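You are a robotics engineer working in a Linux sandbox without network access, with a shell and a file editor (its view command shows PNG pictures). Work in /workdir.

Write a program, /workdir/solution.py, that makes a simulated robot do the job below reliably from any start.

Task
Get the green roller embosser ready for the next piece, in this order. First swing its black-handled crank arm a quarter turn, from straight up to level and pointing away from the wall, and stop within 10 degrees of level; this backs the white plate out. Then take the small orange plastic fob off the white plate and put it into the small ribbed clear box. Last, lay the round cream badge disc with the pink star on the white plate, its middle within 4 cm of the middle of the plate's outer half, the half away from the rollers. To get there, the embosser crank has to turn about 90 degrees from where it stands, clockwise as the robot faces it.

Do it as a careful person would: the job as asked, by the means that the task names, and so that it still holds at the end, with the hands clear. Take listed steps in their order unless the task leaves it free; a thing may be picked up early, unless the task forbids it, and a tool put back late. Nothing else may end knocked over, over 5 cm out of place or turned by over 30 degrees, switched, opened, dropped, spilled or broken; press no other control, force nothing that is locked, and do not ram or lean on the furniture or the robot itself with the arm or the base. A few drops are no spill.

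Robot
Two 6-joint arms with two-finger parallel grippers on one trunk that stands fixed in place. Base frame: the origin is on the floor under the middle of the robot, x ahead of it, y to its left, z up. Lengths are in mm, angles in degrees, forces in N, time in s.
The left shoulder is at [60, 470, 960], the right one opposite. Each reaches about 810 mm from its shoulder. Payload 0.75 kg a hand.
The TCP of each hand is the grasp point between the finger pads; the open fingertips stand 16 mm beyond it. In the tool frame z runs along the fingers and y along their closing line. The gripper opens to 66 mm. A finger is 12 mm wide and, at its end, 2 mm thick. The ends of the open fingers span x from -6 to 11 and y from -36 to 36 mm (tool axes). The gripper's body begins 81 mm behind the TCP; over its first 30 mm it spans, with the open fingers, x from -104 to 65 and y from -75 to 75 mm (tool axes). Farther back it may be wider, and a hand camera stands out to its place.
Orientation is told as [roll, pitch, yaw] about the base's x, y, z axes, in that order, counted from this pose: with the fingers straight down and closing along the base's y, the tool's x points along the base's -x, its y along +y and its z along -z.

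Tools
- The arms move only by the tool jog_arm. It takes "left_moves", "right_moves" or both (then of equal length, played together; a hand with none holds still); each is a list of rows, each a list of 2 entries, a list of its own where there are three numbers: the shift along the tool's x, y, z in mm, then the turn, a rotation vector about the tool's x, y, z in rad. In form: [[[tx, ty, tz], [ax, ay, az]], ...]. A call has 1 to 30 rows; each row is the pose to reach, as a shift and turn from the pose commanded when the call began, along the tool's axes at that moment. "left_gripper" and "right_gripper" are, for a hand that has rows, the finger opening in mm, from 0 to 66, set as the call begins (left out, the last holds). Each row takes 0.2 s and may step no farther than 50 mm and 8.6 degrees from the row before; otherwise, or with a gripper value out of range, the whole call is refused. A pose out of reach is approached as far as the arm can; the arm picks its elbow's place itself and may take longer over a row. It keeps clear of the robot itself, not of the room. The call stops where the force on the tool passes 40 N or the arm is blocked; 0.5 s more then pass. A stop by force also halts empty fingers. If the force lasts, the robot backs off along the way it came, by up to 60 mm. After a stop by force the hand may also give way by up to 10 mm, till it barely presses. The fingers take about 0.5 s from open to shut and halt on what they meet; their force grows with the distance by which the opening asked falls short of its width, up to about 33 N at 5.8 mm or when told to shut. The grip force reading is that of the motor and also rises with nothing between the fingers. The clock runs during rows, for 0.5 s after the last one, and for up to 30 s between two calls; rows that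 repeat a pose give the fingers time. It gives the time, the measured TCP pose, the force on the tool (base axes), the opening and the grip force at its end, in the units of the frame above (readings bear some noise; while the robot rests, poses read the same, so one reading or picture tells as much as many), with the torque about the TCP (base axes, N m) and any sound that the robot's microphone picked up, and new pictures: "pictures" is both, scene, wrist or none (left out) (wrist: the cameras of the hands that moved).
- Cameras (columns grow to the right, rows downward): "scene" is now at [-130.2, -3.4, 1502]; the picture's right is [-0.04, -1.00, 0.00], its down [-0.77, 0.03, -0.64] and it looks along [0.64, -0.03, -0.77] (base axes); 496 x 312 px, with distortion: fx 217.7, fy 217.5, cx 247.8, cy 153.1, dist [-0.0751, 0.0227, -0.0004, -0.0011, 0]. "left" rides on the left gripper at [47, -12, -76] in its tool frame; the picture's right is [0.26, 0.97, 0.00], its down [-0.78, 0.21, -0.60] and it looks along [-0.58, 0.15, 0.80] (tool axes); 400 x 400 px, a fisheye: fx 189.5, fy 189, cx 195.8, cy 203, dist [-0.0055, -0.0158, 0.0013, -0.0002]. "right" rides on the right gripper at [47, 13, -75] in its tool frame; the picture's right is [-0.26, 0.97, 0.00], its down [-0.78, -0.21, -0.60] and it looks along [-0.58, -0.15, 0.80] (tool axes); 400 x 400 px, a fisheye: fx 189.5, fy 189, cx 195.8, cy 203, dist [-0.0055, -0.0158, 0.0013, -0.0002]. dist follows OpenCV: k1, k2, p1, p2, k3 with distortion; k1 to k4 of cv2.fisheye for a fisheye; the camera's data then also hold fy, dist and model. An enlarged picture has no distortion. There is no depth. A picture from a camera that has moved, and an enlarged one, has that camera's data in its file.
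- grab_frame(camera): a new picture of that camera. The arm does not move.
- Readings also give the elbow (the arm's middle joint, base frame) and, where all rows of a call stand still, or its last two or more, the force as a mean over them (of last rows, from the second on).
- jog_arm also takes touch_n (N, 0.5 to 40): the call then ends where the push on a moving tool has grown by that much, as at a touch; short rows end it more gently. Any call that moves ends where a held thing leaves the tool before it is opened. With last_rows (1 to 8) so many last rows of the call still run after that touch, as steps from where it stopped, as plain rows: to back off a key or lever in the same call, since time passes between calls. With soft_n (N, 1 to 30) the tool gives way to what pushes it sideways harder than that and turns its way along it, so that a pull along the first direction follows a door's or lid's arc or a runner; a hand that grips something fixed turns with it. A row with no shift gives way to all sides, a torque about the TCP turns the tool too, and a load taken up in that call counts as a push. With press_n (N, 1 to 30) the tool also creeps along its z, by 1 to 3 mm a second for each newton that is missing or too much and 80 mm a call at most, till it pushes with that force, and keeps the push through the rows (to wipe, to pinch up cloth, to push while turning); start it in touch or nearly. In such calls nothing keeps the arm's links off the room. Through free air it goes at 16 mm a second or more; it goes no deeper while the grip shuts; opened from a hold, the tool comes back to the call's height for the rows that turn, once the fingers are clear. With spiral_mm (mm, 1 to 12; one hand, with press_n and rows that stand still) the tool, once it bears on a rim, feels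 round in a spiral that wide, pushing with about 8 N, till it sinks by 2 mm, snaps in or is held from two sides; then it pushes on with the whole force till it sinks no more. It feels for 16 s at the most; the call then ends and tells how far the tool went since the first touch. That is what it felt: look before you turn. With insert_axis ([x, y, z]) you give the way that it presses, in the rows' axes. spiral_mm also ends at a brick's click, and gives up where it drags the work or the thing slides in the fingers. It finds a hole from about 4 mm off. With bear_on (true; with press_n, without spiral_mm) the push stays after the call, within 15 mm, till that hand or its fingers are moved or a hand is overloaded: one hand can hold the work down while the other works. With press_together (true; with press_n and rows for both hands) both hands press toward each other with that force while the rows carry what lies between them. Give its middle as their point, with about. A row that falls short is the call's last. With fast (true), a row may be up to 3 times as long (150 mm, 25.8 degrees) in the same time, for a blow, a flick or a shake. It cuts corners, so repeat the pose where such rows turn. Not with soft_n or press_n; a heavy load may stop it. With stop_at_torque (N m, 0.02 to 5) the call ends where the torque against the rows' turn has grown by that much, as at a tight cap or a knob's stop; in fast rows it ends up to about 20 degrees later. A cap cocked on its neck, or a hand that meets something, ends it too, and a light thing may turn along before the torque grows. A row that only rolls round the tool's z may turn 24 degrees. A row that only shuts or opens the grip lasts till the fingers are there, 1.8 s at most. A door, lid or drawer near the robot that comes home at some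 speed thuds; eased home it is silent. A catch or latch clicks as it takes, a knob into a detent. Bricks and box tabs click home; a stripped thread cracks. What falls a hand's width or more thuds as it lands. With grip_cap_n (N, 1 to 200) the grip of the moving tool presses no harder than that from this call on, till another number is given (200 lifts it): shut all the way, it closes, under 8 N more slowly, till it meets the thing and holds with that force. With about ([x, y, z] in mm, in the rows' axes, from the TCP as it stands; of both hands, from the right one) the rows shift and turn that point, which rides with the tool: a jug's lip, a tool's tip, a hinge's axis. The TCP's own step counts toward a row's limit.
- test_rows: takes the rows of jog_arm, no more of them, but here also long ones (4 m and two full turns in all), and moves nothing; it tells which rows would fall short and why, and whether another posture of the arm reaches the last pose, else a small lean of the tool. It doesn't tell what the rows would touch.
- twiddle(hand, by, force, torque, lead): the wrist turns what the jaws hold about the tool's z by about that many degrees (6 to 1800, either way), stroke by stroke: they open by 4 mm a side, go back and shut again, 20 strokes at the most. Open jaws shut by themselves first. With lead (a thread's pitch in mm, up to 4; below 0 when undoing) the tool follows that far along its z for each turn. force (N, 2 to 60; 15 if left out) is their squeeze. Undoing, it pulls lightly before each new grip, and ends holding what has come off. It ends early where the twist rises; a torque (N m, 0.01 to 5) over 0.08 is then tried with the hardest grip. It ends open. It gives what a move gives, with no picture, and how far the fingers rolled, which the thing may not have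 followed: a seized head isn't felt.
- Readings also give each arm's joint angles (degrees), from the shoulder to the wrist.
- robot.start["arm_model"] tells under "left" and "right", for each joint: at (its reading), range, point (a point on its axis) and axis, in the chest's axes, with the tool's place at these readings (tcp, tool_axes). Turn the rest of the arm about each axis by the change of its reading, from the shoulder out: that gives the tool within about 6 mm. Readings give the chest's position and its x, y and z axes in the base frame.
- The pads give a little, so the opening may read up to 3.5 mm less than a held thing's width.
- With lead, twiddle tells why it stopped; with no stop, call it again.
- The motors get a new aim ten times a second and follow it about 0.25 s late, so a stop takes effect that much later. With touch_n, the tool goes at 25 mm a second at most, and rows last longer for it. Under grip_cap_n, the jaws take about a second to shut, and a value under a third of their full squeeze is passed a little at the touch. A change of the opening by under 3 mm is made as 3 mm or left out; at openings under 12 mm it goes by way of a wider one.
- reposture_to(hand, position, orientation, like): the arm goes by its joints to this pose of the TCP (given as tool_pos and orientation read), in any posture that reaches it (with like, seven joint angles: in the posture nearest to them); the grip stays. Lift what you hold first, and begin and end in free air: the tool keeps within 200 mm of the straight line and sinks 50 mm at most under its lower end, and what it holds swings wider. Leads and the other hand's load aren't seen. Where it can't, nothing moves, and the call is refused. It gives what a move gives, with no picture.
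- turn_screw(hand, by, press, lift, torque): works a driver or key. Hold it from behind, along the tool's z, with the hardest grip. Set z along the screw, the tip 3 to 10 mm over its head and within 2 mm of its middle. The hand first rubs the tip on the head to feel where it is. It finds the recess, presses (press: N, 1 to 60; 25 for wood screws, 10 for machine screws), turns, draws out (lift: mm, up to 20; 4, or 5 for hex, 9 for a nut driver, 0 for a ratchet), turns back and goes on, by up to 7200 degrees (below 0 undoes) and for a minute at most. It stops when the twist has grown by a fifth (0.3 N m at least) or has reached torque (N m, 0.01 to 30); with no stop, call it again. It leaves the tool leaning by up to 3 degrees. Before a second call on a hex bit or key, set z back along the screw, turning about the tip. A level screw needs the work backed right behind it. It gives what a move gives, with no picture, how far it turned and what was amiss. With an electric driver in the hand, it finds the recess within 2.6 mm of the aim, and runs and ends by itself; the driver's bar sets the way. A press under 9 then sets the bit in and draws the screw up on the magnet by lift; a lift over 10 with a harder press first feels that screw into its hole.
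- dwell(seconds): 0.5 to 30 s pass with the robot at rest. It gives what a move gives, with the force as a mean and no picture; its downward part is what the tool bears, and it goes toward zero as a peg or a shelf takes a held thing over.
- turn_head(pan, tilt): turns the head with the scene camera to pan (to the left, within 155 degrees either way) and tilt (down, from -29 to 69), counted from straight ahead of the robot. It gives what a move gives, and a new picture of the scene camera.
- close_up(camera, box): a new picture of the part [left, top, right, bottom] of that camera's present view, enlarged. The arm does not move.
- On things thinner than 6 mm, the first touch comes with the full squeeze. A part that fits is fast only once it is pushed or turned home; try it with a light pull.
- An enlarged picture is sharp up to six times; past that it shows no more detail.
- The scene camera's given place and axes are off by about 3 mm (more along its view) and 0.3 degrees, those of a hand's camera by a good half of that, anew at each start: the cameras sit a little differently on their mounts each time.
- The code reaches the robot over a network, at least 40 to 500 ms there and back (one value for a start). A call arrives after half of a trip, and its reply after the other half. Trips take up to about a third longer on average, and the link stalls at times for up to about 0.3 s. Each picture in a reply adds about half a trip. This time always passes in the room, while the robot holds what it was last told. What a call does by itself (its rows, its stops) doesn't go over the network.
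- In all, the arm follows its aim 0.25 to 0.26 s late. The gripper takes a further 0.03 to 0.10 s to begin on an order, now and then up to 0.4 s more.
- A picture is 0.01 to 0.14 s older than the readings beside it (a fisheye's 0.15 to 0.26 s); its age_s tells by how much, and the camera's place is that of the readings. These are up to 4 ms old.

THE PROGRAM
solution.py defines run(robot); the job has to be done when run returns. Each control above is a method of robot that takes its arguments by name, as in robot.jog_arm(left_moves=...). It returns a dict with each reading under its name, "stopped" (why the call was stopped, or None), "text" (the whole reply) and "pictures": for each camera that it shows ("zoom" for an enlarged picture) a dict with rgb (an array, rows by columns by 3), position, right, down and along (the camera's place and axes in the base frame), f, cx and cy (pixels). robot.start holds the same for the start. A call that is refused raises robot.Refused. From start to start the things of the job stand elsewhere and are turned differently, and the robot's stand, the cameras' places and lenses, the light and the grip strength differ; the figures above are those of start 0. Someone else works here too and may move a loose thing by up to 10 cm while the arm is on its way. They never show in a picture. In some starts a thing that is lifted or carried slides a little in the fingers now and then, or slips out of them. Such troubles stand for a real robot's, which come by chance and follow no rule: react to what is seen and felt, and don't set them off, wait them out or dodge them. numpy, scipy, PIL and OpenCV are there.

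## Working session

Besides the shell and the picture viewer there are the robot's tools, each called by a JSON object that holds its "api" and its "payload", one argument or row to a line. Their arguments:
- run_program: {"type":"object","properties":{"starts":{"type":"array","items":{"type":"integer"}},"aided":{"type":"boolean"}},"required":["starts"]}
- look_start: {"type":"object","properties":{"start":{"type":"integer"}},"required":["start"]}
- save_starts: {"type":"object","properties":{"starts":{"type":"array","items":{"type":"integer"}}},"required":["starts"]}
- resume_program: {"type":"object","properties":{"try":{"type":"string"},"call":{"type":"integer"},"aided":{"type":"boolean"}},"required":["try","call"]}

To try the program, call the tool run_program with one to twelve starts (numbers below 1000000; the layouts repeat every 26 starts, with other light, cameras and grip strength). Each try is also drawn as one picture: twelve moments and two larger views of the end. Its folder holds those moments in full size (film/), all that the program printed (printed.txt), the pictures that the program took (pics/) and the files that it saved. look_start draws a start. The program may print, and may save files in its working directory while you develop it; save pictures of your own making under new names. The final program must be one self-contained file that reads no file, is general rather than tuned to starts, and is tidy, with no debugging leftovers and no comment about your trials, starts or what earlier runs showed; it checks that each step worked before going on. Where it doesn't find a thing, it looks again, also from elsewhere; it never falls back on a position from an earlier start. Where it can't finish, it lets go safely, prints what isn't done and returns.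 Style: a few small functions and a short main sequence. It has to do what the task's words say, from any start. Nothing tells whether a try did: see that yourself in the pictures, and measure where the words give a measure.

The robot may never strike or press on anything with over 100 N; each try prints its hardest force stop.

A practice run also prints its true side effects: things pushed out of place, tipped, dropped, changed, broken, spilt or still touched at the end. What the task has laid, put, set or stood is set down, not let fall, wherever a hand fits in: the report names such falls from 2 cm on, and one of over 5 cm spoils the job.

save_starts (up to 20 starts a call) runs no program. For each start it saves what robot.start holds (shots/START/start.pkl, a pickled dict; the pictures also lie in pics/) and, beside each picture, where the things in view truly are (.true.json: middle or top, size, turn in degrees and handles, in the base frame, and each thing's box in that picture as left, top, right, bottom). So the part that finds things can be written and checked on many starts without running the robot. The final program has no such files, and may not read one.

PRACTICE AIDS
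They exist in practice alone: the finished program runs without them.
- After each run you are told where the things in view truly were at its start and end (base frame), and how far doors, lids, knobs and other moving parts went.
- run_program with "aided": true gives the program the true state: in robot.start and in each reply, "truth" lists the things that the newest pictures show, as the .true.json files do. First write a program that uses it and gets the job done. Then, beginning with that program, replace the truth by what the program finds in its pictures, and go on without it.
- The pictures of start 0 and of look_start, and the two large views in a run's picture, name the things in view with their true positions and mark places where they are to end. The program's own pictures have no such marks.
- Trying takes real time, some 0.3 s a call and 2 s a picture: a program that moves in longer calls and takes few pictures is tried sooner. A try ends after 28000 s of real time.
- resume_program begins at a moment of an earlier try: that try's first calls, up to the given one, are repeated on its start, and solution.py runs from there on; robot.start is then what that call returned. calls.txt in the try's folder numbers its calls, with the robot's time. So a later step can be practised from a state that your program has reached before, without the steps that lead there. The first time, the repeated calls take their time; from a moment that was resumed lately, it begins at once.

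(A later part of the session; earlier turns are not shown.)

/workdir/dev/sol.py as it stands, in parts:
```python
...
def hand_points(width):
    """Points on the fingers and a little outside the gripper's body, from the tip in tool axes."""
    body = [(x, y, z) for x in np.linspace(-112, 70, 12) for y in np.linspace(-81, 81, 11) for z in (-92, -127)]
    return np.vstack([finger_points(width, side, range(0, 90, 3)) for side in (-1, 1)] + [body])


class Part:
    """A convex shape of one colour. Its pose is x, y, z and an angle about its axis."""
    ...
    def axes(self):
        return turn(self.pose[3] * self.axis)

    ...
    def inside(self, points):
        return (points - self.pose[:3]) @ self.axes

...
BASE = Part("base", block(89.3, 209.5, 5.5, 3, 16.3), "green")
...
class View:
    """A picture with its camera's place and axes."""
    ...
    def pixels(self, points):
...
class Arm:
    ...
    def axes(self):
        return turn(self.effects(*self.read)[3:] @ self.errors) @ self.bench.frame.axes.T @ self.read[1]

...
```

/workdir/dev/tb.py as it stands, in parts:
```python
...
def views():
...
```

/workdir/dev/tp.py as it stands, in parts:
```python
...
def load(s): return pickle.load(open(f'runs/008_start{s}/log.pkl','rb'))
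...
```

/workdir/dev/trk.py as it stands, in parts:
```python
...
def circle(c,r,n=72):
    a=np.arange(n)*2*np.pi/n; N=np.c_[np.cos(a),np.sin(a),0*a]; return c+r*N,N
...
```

View /workdir/runs/014_start8/film.png

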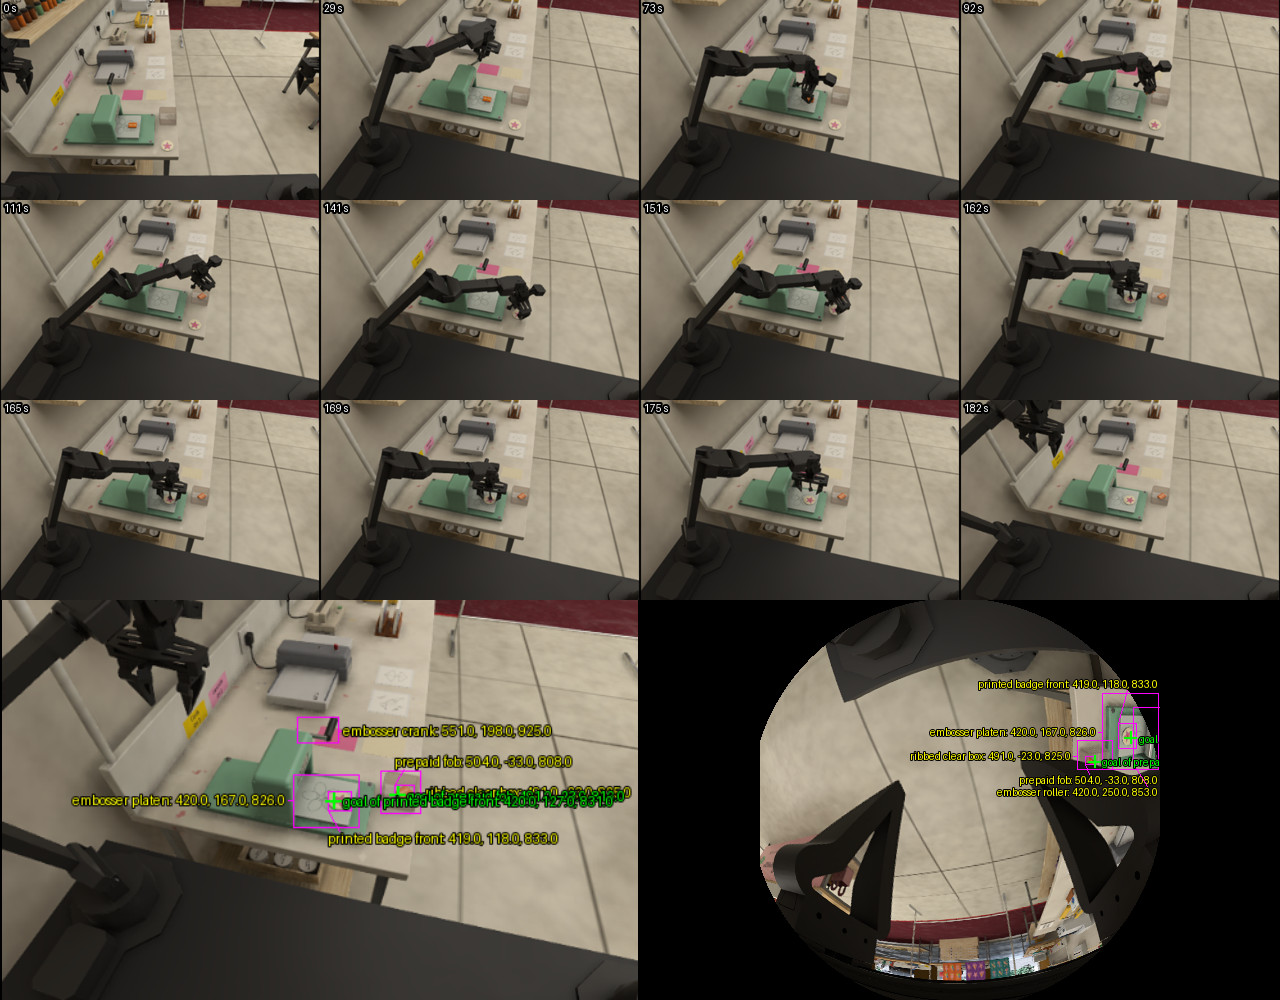

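{"api": "run_program", "payload": {
  "starts": [1,2,3,4,7,9,10,11],
  "aided": true
}}

```text
start 1: the program ran to its end; ended at 206 s after 113 calls; force stops 0; side effects: none; picture: runs/015_start1/film.png
truly, at the start (base frame, mm): embosser crank middle [501.0, 250.0, 977.0], turned to 180.0 degrees (shut 0.0, open 720.0); prepaid fob middle [370.0, 145.0, 835.0], turned -90.0 degrees; ribbed clear box middle [440.0, -25.0, 825.0], turned -90.0 degrees; printed badge front middle [280.0, -20.0, 802.0], turned -90.0 degrees; embosser platen top top [370.0, 195.0, 831.0], turned 0.0 degrees; embosser platen middle [370.0, 195.0, 826.0], slid to 55.0 (shut 0.0, open 220.0)
truly, at the end (base frame, mm): embosser crank middle [501.0, 198.0, 927.0], turned to 91.7 degrees (shut 0.0, open 720.0); prepaid fob middle [451.0, -31.0, 808.0], turned -44.0 degrees; ribbed clear box middle [441.0, -24.0, 825.0], turned -90.0 degrees; printed badge front middle [371.0, 118.0, 833.0], turned -105.0 degrees; embosser platen top top [370.0, 168.0, 831.0], turned 0.0 degrees; embosser roller middle [370.0, 250.0, 853.0], turned to 73.0 degrees (shut 0.0, open 360.0); embosser platen middle [370.0, 168.0, 826.0], slid to 28.0 (shut 0.0, open 220.0)
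truly, parts that move: embosser crank turns from 0 (shut) to 720 (open) degrees: 180 at the start, 91.7 to 180 on the way, 91.7 at the end; embosser platen slides from 0 (shut) to 220 (open) mm: 55 at the start, 28 to 55 on the way, 28 at the end; embosser roller turns from 0 (shut) to 360 (open) degrees: 73 at the start, 73 to 73 on the way, 73 at the end
All done.

start 2: the program ran to its end; ended at 209 s after 131 calls; force stops 0; side effects: none; picture: runs/015_start2/film.png
truly, at the start (base frame, mm): embosser crank middle [501.0, 350.0, 977.0], turned to 180.0 degrees (shut 0.0, open 720.0); prepaid fob middle [370.0, 245.0, 835.0], turned -90.0 degrees; ribbed clear box middle [440.0, 75.0, 825.0], turned -90.0 degrees; printed badge front middle [280.0, 80.0, 802.0], turned -90.0 degrees; embosser platen top top [370.0, 295.0, 831.0], turned 0.0 degrees; embosser platen middle [370.0, 295.0, 826.0], slid to 55.0 (shut 0.0, open 220.0)
truly, at the end (base frame, mm): embosser crank middle [501.0, 298.0, 926.0], turned to 90.9 degrees (shut 0.0, open 720.0); prepaid fob middle [447.0, 72.0, 808.0], turned -47.0 degrees; ribbed clear box middle [444.0, 73.0, 825.0], turned -91.0 degrees; printed badge front middle [372.0, 217.0, 833.0], turned -102.0 degrees; embosser platen top top [370.0, 268.0, 831.0], turned 0.0 degrees; embosser roller middle [370.0, 350.0, 853.0], turned to 72.3 degrees (shut 0.0, open 360.0); embosser platen middle [370.0, 268.0, 826.0], slid to 27.8 (shut 0.0, open 220.0)
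truly, parts that move: embosser crank turns from 0 (shut) to 720 (open) degrees: 180 at the start, 90.9 to 180.4 on the way, 90.9 at the end; embosser platen slides from 0 (shut) to 220 (open) mm: 55 at the start, 27.8 to 55.1 on the way, 27.8 at the end; embosser roller turns from 0 (shut) to 360 (open) degrees: 72.5 at the start, 72.3 to 72.5 on the way, 72.3 at the end
Trouble: the badge slipped out
All done.

start 3: the program ran to its end; ended at 235 s after 119 calls; force stops 0; side effects: none; picture: runs/015_start3/film.png
truly, at the start (base frame, mm): embosser crank middle [501.0, 200.0, 977.0], turned to 180.0 degrees (shut 0.0, open 720.0); prepaid fob middle [370.0, 95.0, 835.0], turned -90.0 degrees; ribbed clear box middle [440.0, -75.0, 825.0], turned -90.0 degrees; printed badge front middle [280.0, -70.0, 802.0], turned -90.0 degrees; embosser platen top top [370.0, 145.0, 831.0], turned 0.0 degrees; glitter shaker middle [510.0, 534.0, 1278.0], turned 8.0 degrees; glitter shaker middle [553.0, 534.0, 1278.0], turned 0.0 degrees; taped case of key rings middle [570.0, 605.0, 1310.0], turned 0.0 degrees; embosser roller middle [370.0, 200.0, 853.0], turned to 143.2 degrees (shut 0.0, open 360.0)
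truly, at the end (base frame, mm): embosser crank middle [501.0, 148.0, 925.0], turned to 90.0 degrees (shut 0.0, open 720.0); prepaid fob middle [450.0, -72.0, 808.0], turned -135.0 degrees; ribbed clear box middle [444.0, -75.0, 825.0], turned -90.0 degrees; printed badge front middle [370.0, 68.0, 833.0], turned -88.0 degrees; embosser platen top top [370.0, 117.0, 831.0], turned 0.0 degrees; glitter shaker middle [510.0, 534.0, 1278.0], turned 8.0 degrees; glitter shaker middle [553.0, 534.0, 1278.0], turned 0.0 degrees; embosser roller middle [370.0, 200.0, 853.0], turned to 71.6 degrees (shut 0.0, open 360.0); glitter shaker middle [598.0, 534.0, 1278.0], turned 3.0 degrees; taped case of key rings middle [570.0, 605.0, 1310.0], turned 0.0 degrees; glitter shaker middle [641.0, 534.0, 1278.0], turned 13.0 degrees; embosser platen middle [370.0, 117.0, 826.0], slid to 27.5 (shut 0.0, open 220.0)
truly, parts that move: embosser crank turns from 0 (shut) to 720 (open) degrees: 180 at the start, 90 to 180.2 on the way, 90 at the end; embosser roller turns from 0 (shut) to 360 (open) degrees: 143.2 at the start, 71.6 to 143.4 on the way, 71.6 at the end; embosser platen slides from 0 (shut) to 220 (open) mm: 55 at the start, 27.5 to 55.1 on the way, 27.5 at the end
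All done.

start 4: the program ran to its end; ended at 210 s after 114 calls; force stops 0; side effects: none; picture: runs/015_start4/film.png
truly, at the start (base frame, mm): embosser crank middle [501.0, 200.0, 977.0], turned to 180.0 degrees (shut 0.0, open 720.0); prepaid fob middle [370.0, 95.0, 835.0], turned -90.0 degrees; ribbed clear box middle [440.0, -75.0, 825.0], turned -90.0 degrees; printed badge front middle [280.0, -70.0, 802.0], turned -90.0 degrees; embosser platen top top [370.0, 145.0, 831.0], turned 0.0 degrees; glitter shaker middle [510.0, 534.0, 1278.0], turned 8.0 degrees; glitter shaker middle [553.0, 534.0, 1278.0], turned 0.0 degrees; glitter shaker middle [598.0, 534.0, 1278.0], turned 3.0 degrees; taped case of key rings middle [570.0, 605.0, 1310.0], turned 0.0 degrees; glitter shaker middle [641.0, 534.0, 1278.0], turned 13.0 degrees; embosser roller middle [370.0, 200.0, 853.0], turned to 143.2 degrees (shut 0.0, open 360.0); glitter shaker middle [699.0, 532.0, 1278.0], turned 12.0 degrees
truly, at the end (base frame, mm): embosser crank middle [501.0, 148.0, 924.0], turned to 89.2 degrees (shut 0.0, open 720.0); prepaid fob middle [453.0, -69.0, 808.0], turned -137.0 degrees; ribbed clear box middle [446.0, -73.0, 825.0], turned -91.0 degrees; printed badge front middle [372.0, 67.0, 833.0], turned -90.0 degrees; embosser platen top top [370.0, 117.0, 831.0], turned 0.0 degrees; glitter shaker middle [510.0, 534.0, 1278.0], turned 8.0 degrees; glitter shaker middle [553.0, 534.0, 1278.0], turned 0.0 degrees; embosser roller middle [370.0, 200.0, 853.0], turned to 71.0 degrees (shut 0.0, open 360.0); glitter shaker middle [598.0, 534.0, 1278.0], turned 3.0 degrees; taped case of key rings middle [570.0, 605.0, 1310.0], turned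 0.0 degrees; glitter shaker middle [641.0, 534.0, 1278.0], turned 13.0 degrees; embosser platen middle [370.0, 117.0, 826.0], slid to 27.3 (shut 0.0, open 220.0)
truly, parts that move: embosser crank turns from 0 (shut) to 720 (open) degrees: 180 at the start, 89.2 to 180 on the way, 89.2 at the end; embosser roller turns from 0 (shut) to 360 (open) degrees: 143.2 at the start, 71 to 143.2 on the way, 71 at the end; embosser platen slides from 0 (shut) to 220 (open) mm: 55 at the start, 27.3 to 55 on the way, 27.3 at the end
All done.

start 7: the program ran to its end; ended at 209 s after 118 calls; force stops 0; side effects: none; picture: runs/015_start7/film.png
truly, at the start (base frame, mm): embosser crank middle [501.0, 250.0, 977.0], turned to 180.0 degrees (shut 0.0, open 720.0); prepaid fob middle [370.0, 145.0, 835.0], turned -90.0 degrees; ribbed clear box middle [440.0, -25.0, 825.0], turned -90.0 degrees; printed badge front middle [280.0, -20.0, 802.0], turned -90.0 degrees; embosser platen top top [370.0, 195.0, 831.0], turned 0.0 degrees; embosser platen middle [370.0, 195.0, 826.0], slid to 55.0 (shut 0.0, open 220.0); glitter shaker middle [510.0, 584.0, 1278.0], turned 8.0 degrees
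truly, at the end (base frame, mm): embosser crank middle [501.0, 198.0, 927.0], turned to 91.9 degrees (shut 0.0, open 720.0); prepaid fob middle [452.0, -32.0, 808.0], turned -47.0 degrees; ribbed clear box middle [440.0, -24.0, 825.0], turned -90.0 degrees; printed badge front middle [371.0, 119.0, 833.0], turned -148.0 degrees; embosser platen top top [370.0, 168.0, 831.0], turned 0.0 degrees; embosser roller middle [370.0, 250.0, 853.0], turned to 73.1 degrees (shut 0.0, open 360.0); glitter shaker middle [553.0, 584.0, 1278.0], turned 0.0 degrees; glitter shaker middle [598.0, 584.0, 1278.0], turned 3.0 degrees; embosser platen middle [370.0, 168.0, 826.0], slid to 28.1 (shut 0.0, open 220.0); taped case of key rings middle [570.0, 655.0, 1310.0], turned 0.0 degrees; glitter shaker middle [641.0, 584.0, 1278.0], turned 13.0 degrees
truly, parts that move: embosser crank turns from 0 (shut) to 720 (open) degrees: 180 at the start, 91.9 to 180 on the way, 91.9 at the end; embosser platen slides from 0 (shut) to 220 (open) mm: 55 at the start, 28.1 to 55 on the way, 28.1 at the end; embosser roller turns from 0 (shut) to 360 (open) degrees: 73.3 at the start, 73.1 to 73.3 on the way, 73.1 at the end
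Trouble: the hand camera does not see the badge
All done.

start 9: the program ran to its end; ended at 210 s after 114 calls; force stops 0; side effects: none; picture: runs/015_start9/film.png
truly, at the start (base frame, mm): embosser crank middle [551.0, 300.0, 977.0], turned to 180.0 degrees (shut 0.0, open 720.0); prepaid fob middle [420.0, 195.0, 835.0], turned -90.0 degrees; ribbed clear box middle [490.0, 25.0, 825.0], turned -90.0 degrees; printed badge front middle [330.0, 30.0, 802.0], turned -90.0 degrees; embosser platen top top [420.0, 245.0, 831.0], turned 0.0 degrees; embosser platen middle [420.0, 245.0, 826.0], slid to 55.0 (shut 0.0, open 220.0)
truly, at the end (base frame, mm): embosser crank middle [551.0, 248.0, 926.0], turned to 90.9 degrees (shut 0.0, open 720.0); prepaid fob middle [500.0, 19.0, 808.0], turned -43.0 degrees; ribbed clear box middle [491.0, 25.0, 825.0], turned -90.0 degrees; printed badge front middle [421.0, 169.0, 833.0], turned -104.0 degrees; embosser platen top top [420.0, 218.0, 831.0], turned 0.0 degrees; embosser roller middle [420.0, 300.0, 853.0], turned to 72.4 degrees (shut 0.0, open 360.0); embosser platen middle [420.0, 218.0, 826.0], slid to 27.8 (shut 0.0, open 220.0); glitter shaker middle [560.0, 634.0, 1278.0], turned 8.0 degrees; glitter shaker middle [603.0, 634.0, 1278.0], turned 0.0 degrees
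truly, parts that move: embosser crank turns from 0 (shut) to 720 (open) degrees: 180 at the start, 90.9 to 180 on the way, 90.9 at the end; embosser platen slides from 0 (shut) to 220 (open) mm: 55 at the start, 27.8 to 55 on the way, 27.8 at the end; embosser roller turns from 0 (shut) to 360 (open) degrees: 72.4 at the start, 72.4 to 72.4 on the way, 72.4 at the end
All done.

start 10: the program ran to its end; ended at 254 s after 109 calls; force stops 0; side effects: none; picture: runs/015_start10/film.png
truly, at the start (base frame, mm): embosser crank middle [501.0, 200.0, 977.0], turned to 180.0 degrees (shut 0.0, open 720.0); prepaid fob middle [370.0, 95.0, 835.0], turned -90.0 degrees; ribbed clear box middle [440.0, -75.0, 825.0], turned -90.0 degrees; printed badge front middle [280.0, -70.0, 802.0], turned -90.0 degrees; embosser platen top top [370.0, 145.0, 831.0], turned 0.0 degrees; glitter shaker middle [510.0, 534.0, 1278.0], turned 8.0 degrees; glitter shaker middle [553.0, 534.0, 1278.0], turned 0.0 degrees; glitter shaker middle [598.0, 534.0, 1278.0], turned 3.0 degrees; taped case of key rings middle [570.0, 605.0, 1310.0], turned 0.0 degrees; glitter shaker middle [641.0, 534.0, 1278.0], turned 13.0 degrees; embosser roller middle [370.0, 200.0, 853.0], turned to 143.2 degrees (shut 0.0, open 360.0); glitter shaker middle [699.0, 532.0, 1278.0], turned 12.0 degrees
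truly, at the end (base frame, mm): embosser crank middle [501.0, 148.0, 925.0], turned to 89.8 degrees (shut 0.0, open 720.0); prepaid fob middle [449.0, -73.0, 808.0], turned -135.0 degrees; ribbed clear box middle [446.0, -74.0, 825.0], turned -89.0 degrees; printed badge front middle [371.0, 69.0, 833.0], turned -90.0 degrees; embosser platen top top [370.0, 117.0, 831.0], turned 0.0 degrees; glitter shaker middle [510.0, 534.0, 1278.0], turned 8.0 degrees; glitter shaker middle [553.0, 534.0, 1278.0], turned 0.0 degrees; glitter shaker middle [598.0, 534.0, 1278.0], turned 3.0 degrees; embosser roller middle [370.0, 200.0, 853.0], turned to 71.4 degrees (shut 0.0, open 360.0); taped case of key rings middle [570.0, 605.0, 1310.0], turned 0.0 degrees; glitter shaker middle [641.0, 534.0, 1278.0], turned 13.0 degrees; embosser platen middle [370.0, 117.0, 826.0], slid to 27.4 (shut 0.0, open 220.0)
truly, parts that move: embosser crank turns from 0 (shut) to 720 (open) degrees: 180 at the start, 89.8 to 180 on the way, 89.8 at the end; embosser roller turns from 0 (shut) to 360 (open) degrees: 143.2 at the start, 71.4 to 143.2 on the way, 71.4 at the end; embosser platen slides from 0 (shut) to 220 (open) mm: 55 at the start, 27.4 to 55 on the way, 27.4 at the end
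All done.

start 11: the program ran to its end; ended at 271 s after 136 calls; force stops 0; side effects: none; picture: runs/015_start11/film.png
truly, at the start (base frame, mm): embosser crank middle [501.0, 200.0, 977.0], turned to 180.0 degrees (shut 0.0, open 720.0); prepaid fob middle [370.0, 95.0, 835.0], turned -90.0 degrees; ribbed clear box middle [440.0, -75.0, 825.0], turned -90.0 degrees; printed badge front middle [280.0, -70.0, 802.0], turned -90.0 degrees; embosser platen top top [370.0, 145.0, 831.0], turned 0.0 degrees; glitter shaker middle [510.0, 534.0, 1278.0], turned 8.0 degrees; glitter shaker middle [553.0, 534.0, 1278.0], turned 0.0 degrees; glitter shaker middle [598.0, 534.0, 1278.0], turned 3.0 degrees; taped case of key rings middle [570.0, 605.0, 1310.0], turned 0.0 degrees; glitter shaker middle [641.0, 534.0, 1278.0], turned 13.0 degrees; embosser roller middle [370.0, 200.0, 853.0], turned to 143.2 degrees (shut 0.0, open 360.0); glitter shaker middle [699.0, 532.0, 1278.0], turned 12.0 degrees
truly, at the end (base frame, mm): embosser crank middle [501.0, 148.0, 925.0], turned to 89.5 degrees (shut 0.0, open 720.0); prepaid fob middle [448.0, -72.0, 808.0], turned -136.0 degrees; ribbed clear box middle [444.0, -74.0, 825.0], turned -90.0 degrees; printed badge front middle [369.0, 71.0, 833.0], turned -104.0 degrees; embosser platen top top [370.0, 117.0, 831.0], turned 0.0 degrees; glitter shaker middle [510.0, 534.0, 1278.0], turned 8.0 degrees; glitter shaker middle [553.0, 534.0, 1278.0], turned 0.0 degrees; embosser roller middle [370.0, 200.0, 853.0], turned to 71.2 degrees (shut 0.0, open 360.0); glitter shaker middle [598.0, 534.0, 1278.0], turned 3.0 degrees; taped case of key rings middle [570.0, 605.0, 1310.0], turned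 0.0 degrees; glitter shaker middle [641.0, 534.0, 1278.0], turned 13.0 degrees; embosser platen middle [370.0, 117.0, 826.0], slid to 27.3 (shut 0.0, open 220.0)
truly, parts that move: embosser crank turns from 0 (shut) to 720 (open) degrees: 180 at the start, 89.5 to 180 on the way, 89.5 at the end; embosser roller turns from 0 (shut) to 360 (open) degrees: 143.2 at the start, 71.2 to 143.2 on the way, 71.2 at the end; embosser platen slides from 0 (shut) to 220 (open) mm: 55 at the start, 27.3 to 55 on the way, 27.3 at the end
Trouble: the badge slipped out
All done.
```

```bash
cd /workdir; for s in 4 2; do echo == $s; awk '/HOMED fob/{p=1} /SURVEY/{if(p&&n++)exit; if(p) {print; exit}} p' runs/015_start$s/log.txt | cut -c1-200 | tail -22; done
```

```text
== 4
  #56 t107 r tip[   9.6 -159.1   54.1] lag[ -2.1  -2.8 -30. ] w29.3 f[17.3 26.6 -1.5] s562 TRUE pre[  11. -154.   56.]y-97t5
  #57 t109 r tip[  23.8 -182.3   68.9] lag[ -3.   -2.2 -29.1] w29.3 f[16.2 23.2 -3.5] s556 TRUE pre[  26. -177.   70.]y-104t6
  #58 t111 r tip[  36.  -207.4   68.6] lag[ -3.1  -4.1 -28.6] w29.3 f[ 4.1  5.5 -6.6] s556 TRUE pre[  39. -202.   70.]y-111t10
  #59 t112 r tip[  47.3 -228.3   69.5] lag[ -3.5  -4.2 -27.2] w29.3 f[-0.7  0.4 -7.2] s557 TRUE pre[  52. -223.   70.]y-119t13
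  #60 t114 r tip[  62.5 -249.3   79.1] lag[ -0.3  -2.7 -16.1] w29.3 f[ 9.9 11.9  0.9] s560 TRUE pre[  67. -244.   80.]y-126t15
  #61 t116 r tip[  70.9 -270.9   79.2] lag[-0.1 -0.2 -4.9] w29.3 f[1.1 2.1 2.3] s560 TRUE pre[  77. -266.   80.]y-134t18
  #63 LOOK box[  72.  -273.4    0.     0.5] sc0.71 tip[  71.7 -269.7   80.1] e[ 3.3 -3.9  1.4 -1.5  1.7 -0.7] d[ 0.8  1.2  0.9  0.2  0.  -0.2]
  #64 t119 r tip[  72.2 -272.6   32.7] lag[0.1 0.6 0.9] w29.3 f[1.3 2.1 5.2] s554 TRUE pre[  78. -269.   32.]y-134t19
  #66 LOOK box[  73.  -273.8    0.     0.7] sc0.46 tip[  72.2 -272.4   32.8] e[ 3.  -3.9  1.7 -1.6  1.7 -0.7] d[ 0.   0.2  0.1 -0.   0.  -0. ]
  HOMED box cost 4.0 lean 0 heading 46 tip[  73.  -273.8   12. ]
LOWER_INTO_BOX
  #67 t123 r tip[  73.4 -274.6   16.2] lag[ 0.5 -0.2  2. ] w29.3 f[2.3 2.8 5.3] s551 TRUE pre[  78. -271.   16.]y-134t19
  #68 t124 r tip[  73.4 -274.6   15.1] lag[ 0.9 -1.   3. ] w29.3 f[-3.8 -3.7  8. ] s551 TRUE pre[  79. -271.   15.]y-134t19
  #69 t126 r tip[  73.5 -274.5   15.1] lag[ 1.4 -1.7  5. ] w29.3 f[-13.3 -13.8   7.2] s551 TRUE pre[  79. -270.   15.]y-134t19
  #70 t127 r tip[  73.7 -274.2   15. ] lag[ 2.1 -2.   6.9] w29.3 f[-10.8 -12.5   9.6] s551 TRUE rib[  71. -275.   25.]y-90t0
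RELEASE
  #71 t129 r tip[  73.1 -275.8   13. ] lag[-0.6 -1.6 -4.2] w36.2 f[-15.6 -15.5   0.9] s552 TRUE pre[  83. -270.    8.]y-137t0 rib[  76. -273.   25.]y-91t0
  #72 t131 r tip[  73.3 -277.4   13.1] lag[ 0.2 -1.6 -1.9] w32.2 f[-17.  -17.7   1. ] s552 TRUE pre[  83. -269.    8.]y-137t0
  #73 t134 r tip[  70.2 -282.6   58.4] lag[ -2.8  -5.  -28.2] w32.2 f[-0.9  0.  -8.2] s565
  #74 t139 r tip[ -94.3 -580.5  335.7] lag[ 0.4  2.2 -8.4] w32.2 f[ 2.3  2.4 -7. ] s452
  #75 t140 r tip[ -96.1 -581.8  345.2] lag[-4.3  1.1 -2.6] w66.1 f[ -8.9  -3.4 -11.9] s461
#76 SURVEY frame[370.9 203.3 801.    0.4] crank 91.9 plate -82.2 fob[  87.  -269.7    0.   135. ]0.86 box[  77.1 -271.8    0.    -0.5]0.87 badge[ -90.1 -269.2    0.    -2.7]0.92 
== 2
  #55 t91 l tip[  35.4 -202.9   59.6] lag[ 0.6  2.2 -0.7] w29.1 f[-12.2  11.6  -0.7] s482 TRUE pre[  35. -203.   61.]y-68t1
  #56 t92 l tip[  46.8 -225.8   59. ] lag[ 1.   3.2 -1.6] w29.1 f[-12.2  13.4  -1.1] s507 TRUE pre[  47. -226.   60.]y-60t1
  #57 t94 l tip[  58.1 -250.4   60.4] lag[ 1.   3.5 -1.1] w29.1 f[-14.9  15.1  -1.2] s531 TRUE pre[  58. -251.   62.]y-52t1
  #58 t95 l tip[  68.8 -274.7   58.9] lag[-0.1  3.3 -2.1] w29.1 f[-15.1  18.2  -1.6] s555 TRUE pre[  69. -275.   61.]y-45t1
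  #60 LOOK box[  71.2 -274.7    0.     0.4] sc0.62 tip[  68.4 -274.    59.1] e[ 3.9  9.5 -2.1  0.3  1.7 -3.4] d[-0.5  0.7  0.3  0.   0.1  0. ]
  #61 t98 l tip[  72.1 -277.6   30. ] lag[0.9 0.3 0.9] w29.1 f[-1.5  1.3  4.1] s555 TRUE pre[  73. -279.   31.]y-45t1
  #63 LOOK box[  71.  -274.7    0.    -0.4] sc0.46 tip[  72.1 -277.8   30.2] e[ 3.9  9.4 -1.9  0.3  1.8 -3.3] d[ 0.  -0.2  0.2  0.   0.  -0. ]
  #64 t100 l tip[  70.1 -274.4   21.9] lag[-0.1  0.6 -4.3] w29.1 f[ 6.6 -7.9  3.5] s551 TRUE pre[  71. -275.   23.]y-45t2
  #66 LOOK box[  71.7 -275.1    0.    -0.3] sc0.42 tip[  70.  -274.4   22. ] e[ 3.9  9.4 -1.8  0.3  1.8 -3.3] d[-0.1  0.   0.1 -0.   0.   0. ]
  HOMED box cost 0.0 lean 0 heading -45 tip[  71.7 -275.1   12. ]
LOWER_INTO_BOX
  #67 t103 l tip[  71.6 -274.5   18.6] lag[-0.1  1.2 -0.7] w29.1 f[-7.4  6.4  3.8] s551 TRUE pre[  72. -276.   20.]y-45t1
  #68 t104 l tip[  72.2 -275.3   15.4] lag[ 0.4  1.  -0.3] w29.1 f[-2.6  3.5  3.9] s551 TRUE pre[  73. -276.   16.]y-45t1
  #69 t105 l tip[  72.5 -275.4   14. ] lag[1.2 0.7 0.3] w29.1 f[-2.3  2.8  4.2] s551 TRUE pre[  73. -276.   15.]y-45t1
  #70 t106 l tip[  72.1 -274.8   11.3] lag[ 1.6  0.9 -0.4] w29.1 f[ 4.8 -5.2  5.5] s550 TRUE pre[  73. -276.   10.]y-45t4
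RELEASE
  #71 t108 l tip[  72.2 -273.9   10.4] lag[ 0.2  0.9 -2.9] w36.1 f[-11.1  10.7   0.4] s551 TRUE pre[  77. -277.    8.]y-47t0 rib[  74. -277.   25.]y-91t0
  #72 t110 l tip[  72.2 -272.7   10.4] lag[ 0.   1.2 -2. ] w32.2 f[-9.3 10.2  2. ] s551 TRUE pre[  77. -278.    8.]y-47t0
  #73 t112 l tip[  69.2 -269.4   58.1] lag[ -3.    3.3 -25.5] w32.2 f[-0.9  0.1 -8. ] s564
  #74 t117 l tip[-90.7  22.7 341.2] lag[ 2.  -1.4 -7.3] w32.2 f[ 1.1 -1.4 -7.6] s462
  #75 t118 l tip[-91.6  28.9 345.1] lag[-0.5 -0.6 -2.2] w66.0 f[ -6.6   2.2 -11.2] s464
#76 SURVEY frame[372.7 356.1 796.7   0.1] crank 90.7 plate -82.7 fob[  79.5 -277.9    0.    43.3]0.91 box[  73.9 -276.6    0.    -0.3]0.89 badge[ -90.3 -270.6    0.    -2.1]0.94 
```

```bash
cd /workdir; for s in 2 11; do echo == $s; grep -B9 -A5 -m1 '!! send' runs/015_start$s/log.txt | cut -c1-200; done; echo == 7; grep -B6 -A5 -m1 '!! ' runs/015_start7/log.txt | cut -c1-200
```

```text
== 2
  #86 t137 l tip[ -92.9 -267.8   -0.5] lag[-0.3  3.4  2.8] w65.8 f[-9.9 16.9  8.4] s448
  #87 t139 l tip[ -92.8 -268.2   -0.4] lag[-0.8  4.   3.9] w65.8 f[-11.2  18.1  10.1] s449
  #88 LOOK badge[ -92.4 -268.5    0.     2.6] sc0.87 tip[ -92.9 -267.8   -0.4] e[ 2.3 10.4 -2.6  0.1  1.1 -3.4] d[-0.1  0.4 -0.  -0.2 -0.1 -0. ]
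  #89 t141 l tip[ -92.3 -268.1   -0.3] lag[ 0.6 -0.3 -1.9] w56.7 f[ 2.3 -3.4  2.3] s450
GLIDE
   TEXT t: 143.5 | left_tool_pos: [278.1, 80.4, 840.6] | left_orientation: [1.6, 1.3, -56.6] | left_ft_force: [-1.2, 2.8, -1.3] | left_mean force: [-1.06, 0.79, -8.37] | left_torque: [-0.19, -0.16, -0
RELEASE
  #91 t145 l tip[ -94.5 -261.9   25.7] lag[-0.2  0.5 -1.9] w64.0 f[ 2.1 -4.  -0.1] s456 TRUE pri[ -91. -262.    2.]y-87t0
  #92 t148 l tip[ -96.9 -258.1   86. ] lag[ -2.3   3.9 -12.8] w64.0 f[-0.5  0.5 -9. ] s472
!! send the badge slipped out
!! glide the badge slipped out
!! home_in the badge slipped out
  #93 t152 l tip[-92.   25.5 342.3] lag[ 0.6  1.5 -6.1] w64.0 f[ 1.4 -1.2 -7.1] s465
  #94 t153 l tip[-91.4  31.5 343.2] lag[ 2.   1.1 -3. ] w64.0 f[ 5.5 -3.8  2. ] s465
#95 SURVEY frame[372.7 356.1 796.7   0.1] crank 90.8 plate -82.8 fob[  79.6 -278.     0.    42.7]0.90 box[  74.  -276.6    0.    -0.5]0.89 badge[ -91.5 -263.     0.    -1.3]0.94 
== 11
GLIDE
  #92 t182 l tip[ -28.1 -262.5   20.1] lag[ -1.2   8.1 -31.6] w56.3 f[-1.   3.6 -8.2] s557 TRUE pri[ -28. -262.   19.]y-86t2
  #93 t184 l tip[ -24.5 -269.1   51. ] lag[ -0.3   7.5 -30.9] w56.3 f[-1.4  5.  -6.9] s568 TRUE pri[ -24. -268.   50.]y-86t2
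  #94 t186 l tip[ -21.8 -249.7   54.5] lag[ -1.    3.7 -26.8] w56.3 f[ 13.6 -25.4  -1.3] s551 TRUE pri[ -22. -249.   54.]y-89t1
  #95 t188 l tip[ -16.1 -223.9   53.5] lag[ -0.2   3.1 -23.7] w56.3 f[ 12.2 -22.   -3.1] s543 TRUE pri[ -16. -223.   52.]y-91t4
   TEXT t: 190.2 | left_tool_pos: [359.8, 4.4, 864.6] | left_orientation: [0.2, -6.4, -63.7] | left_ft_force: [-1.0, 1.0, -1.0] | left_mean force: [11.44, -18.7, -3.7] | left_torque: [-0.05, -0.16, -0
RELEASE
  #97 t192 l tip[ -13.3 -199.6   51.7] lag[-0.3  0.5 -1.8] w62.7 f[-3.4  5.6 -2. ] s539 TRUE pri[ -12. -201.   22.]y-91t0
  #98 t195 l tip[ -15.2 -197.9  106.9] lag[ -1.8   1.6 -17.7] w62.7 f[ 1.4 -2.3 -7.6] s555
!! send the badge slipped out
!! glide the badge slipped out
!! home_in the badge slipped out
  #99 t201 l tip[-95.7 180.5 339. ] lag[ 0.1  1.2 -5. ] w62.7 f[-0.8 -1.1 -9. ] s458
  #100 t202 l tip[-91.9 178.  345.8] lag[-1.8  2.2 -3.6] w65.8 f[-2.7 -0.7 -8.1] s462
#101 SURVEY frame[374.9 200.3 801.   -0.3] crank 92.5 plate -82.5 fob[  81.5 -271.7    0.   135.7]0.92 box[  74.  -272.5    0.     0.6]0.86 badge[  -9.1 -201.    16.3   -0.6]0.97 
== 7
  #77 t131 l tip[-84.7 128.8 342.3] lag[ 2.5  0.4 -3. ] w65.9 f[10.7 -1.4  7.2] s466
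#78 SURVEY frame[366.  247.2 802.1   0.1] crank 88.0 plate -81.5 fob[  85.2 -282.     0.    43.5]0.91 box[  71.2 -271.4    0.     1.6]0.82 badge[ -90.1 -269.3    0.    -3.1]0.93 
PICK
  #79 t142 l tip[ -87.9 -268.2   71.6] lag[2.1 1.1 1.6] w65.9 f[-10.6  23.7  -2. ] s555
  #80 LOOK badge[ -90.5 -269.6    0.    -1.4] sc0.95 tip[ -87.9 -269.3   70.3] e[ -8.3 -11.3   0.3  -1.7  -2.    1.8] d[ 0.  -1.1 -1.3 -0.2 -0.1  0. ]
  #81 t145 l tip[ -89.5 -271.2   39.4] lag[ 3.2 -0.5  5.9] w65.9 f[ 2.6 -4.6  6.2] s548 TRUE pri[ -15. -275.    2.]y-89t0
!! look the hand camera does not see the badge
!! home_in the hand camera does not see the badge
!! pick the hand camera does not see the badge
  #83 t151 l tip[-85.1 133.6 337.6] lag[ 0.6  0.5 -5.1] w65.9 f[ 2.7 -1.6 -6.9] s468
  #84 t152 l tip[-85.8 127.9 342.6] lag[ 1.8  0.5 -1.6] w65.9 f[13.2 -2.7 11.6] s467
#85 SURVEY frame[366.  247.2 802.1   0.1] crank 88.2 plate -81.3 fob[  85.4 -282.     0.    43.1]0.92 box[  70.9 -271.5    0.     1.3]0.82 badge[ -15.  -274.     0.    -0.7]0.93 
```

```bash
cd /workdir; cat dev/off.py dev/show.py; cat > dev/hand.py <<'E'
import sys,pickle,numpy as np,cv2
sys.path.insert(0,'dev')
import sol
from show import mont
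ims=[];lab=[]
for run in sys.argv[1:]:
    P=pickle.load(open(run+'/views.pkl','rb'))
    for i,p in enumerate(P):
        if 'survey' in p['tag'] and 'box' in P[i-1]['tag']:
            q=P[i-1]; pre=q['pre']; fr=sol.Part('f',sol.BASE.corners,'g',pre['frame'])
            tip=fr.inside(pre['read'][0])+q['post'][0]; axes=q['post'][1]@fr.axes.T@pre['read'][1]
            v=sol.View(p['pic']); v.eye,v.axes=p['eye'],p['axes']
            im=cv2.resize(np.clip((np.asarray(p['pic']['rgb'])/255.)**0.5*255,0,255).astype(np.uint8),None,fx=1,fy=1)
            pts=sol.hand_points(pre['width'])@axes.T+tip
            px=v.pixels(pts)
            for k,u in enumerate(px): cv2.circle(im,tuple(int(c) for c in u),1,(255,0,0) if k<360 else (0,255,255),-1)
            c=px.mean(0); lo=np.clip(px.min(0)-50,0,None).astype(int); hi=(px.max(0)+40).astype(int)
            im=im[lo[1]:hi[1],lo[0]:hi[0]]; s=600/max(im.shape[:2]); im=cv2.resize(im,None,fx=s,fy=s); o=np.zeros((600,600,3),np.uint8); o[:im.shape[0],:im.shape[1]]=im[:600,:600]
            ims.append(o); lab.append(run[-7:]+p['tag']); break
cv2.imwrite('dev/a.png',np.hstack(ims)[...,::-1])
E
python3 dev/hand.py runs/015_start2 runs/015_start4
```

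```text
import sys,json,pickle,cv2; sys.path.insert(0,'dev')
from sol import *
import sol, geo
from show import mont
np.set_printoptions(precision=1,suppress=True,linewidth=170)
def loadpic(f):
    p=json.load(open(f+'.json')); p['rgb']=cv2.imread(f+'.png')[...,::-1].copy(); return p
def overlay(view,parts,S=2):
    im=geo.up(view.lens,S)
    for p in parts:
        l,o=p.outline(view.eye)
        for u in view.pixels(p.outside(l)):
            if np.abs(u).max()<2000: cv2.circle(im,tuple(np.round((u+.5)*S-.5).astype(int).tolist()),1,(255,0,0),-1)
    return im
import pickle, sys, numpy as np, cv2
def mont(ims, cols, out, labels=None):
    h=max(i.shape[0] for i in ims); w=max(i.shape[1] for i in ims)
    rows=(len(ims)+cols-1)//cols
    M=np.zeros((rows*h,cols*w,3),np.uint8)
    for k,i in enumerate(ims):
        i=np.ascontiguousarray(i).copy()
        if labels: cv2.putText(i,str(labels[k]),(4,16),0,0.55,(255,255,0),1,cv2.LINE_AA)
        M[k//cols*h:k//cols*h+i.shape[0],k%cols*w:k%cols*w+i.shape[1]]=i
    cv2.imwrite(out,M[...,::-1])
if __name__=='__main__':
    d=pickle.load(open(sys.argv[1]+'/log.pkl','rb'))
    e=[x for x in d['log'] if x['side']==sys.argv[2]]
    if len(sys.argv)>4: e=e[eval('slice(%s)'%sys.argv[4])]
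    mont([x['pic']['rgb'] for x in e],int(sys.argv[3]),'dev/a.png',[x['tag'] for x in e])
```

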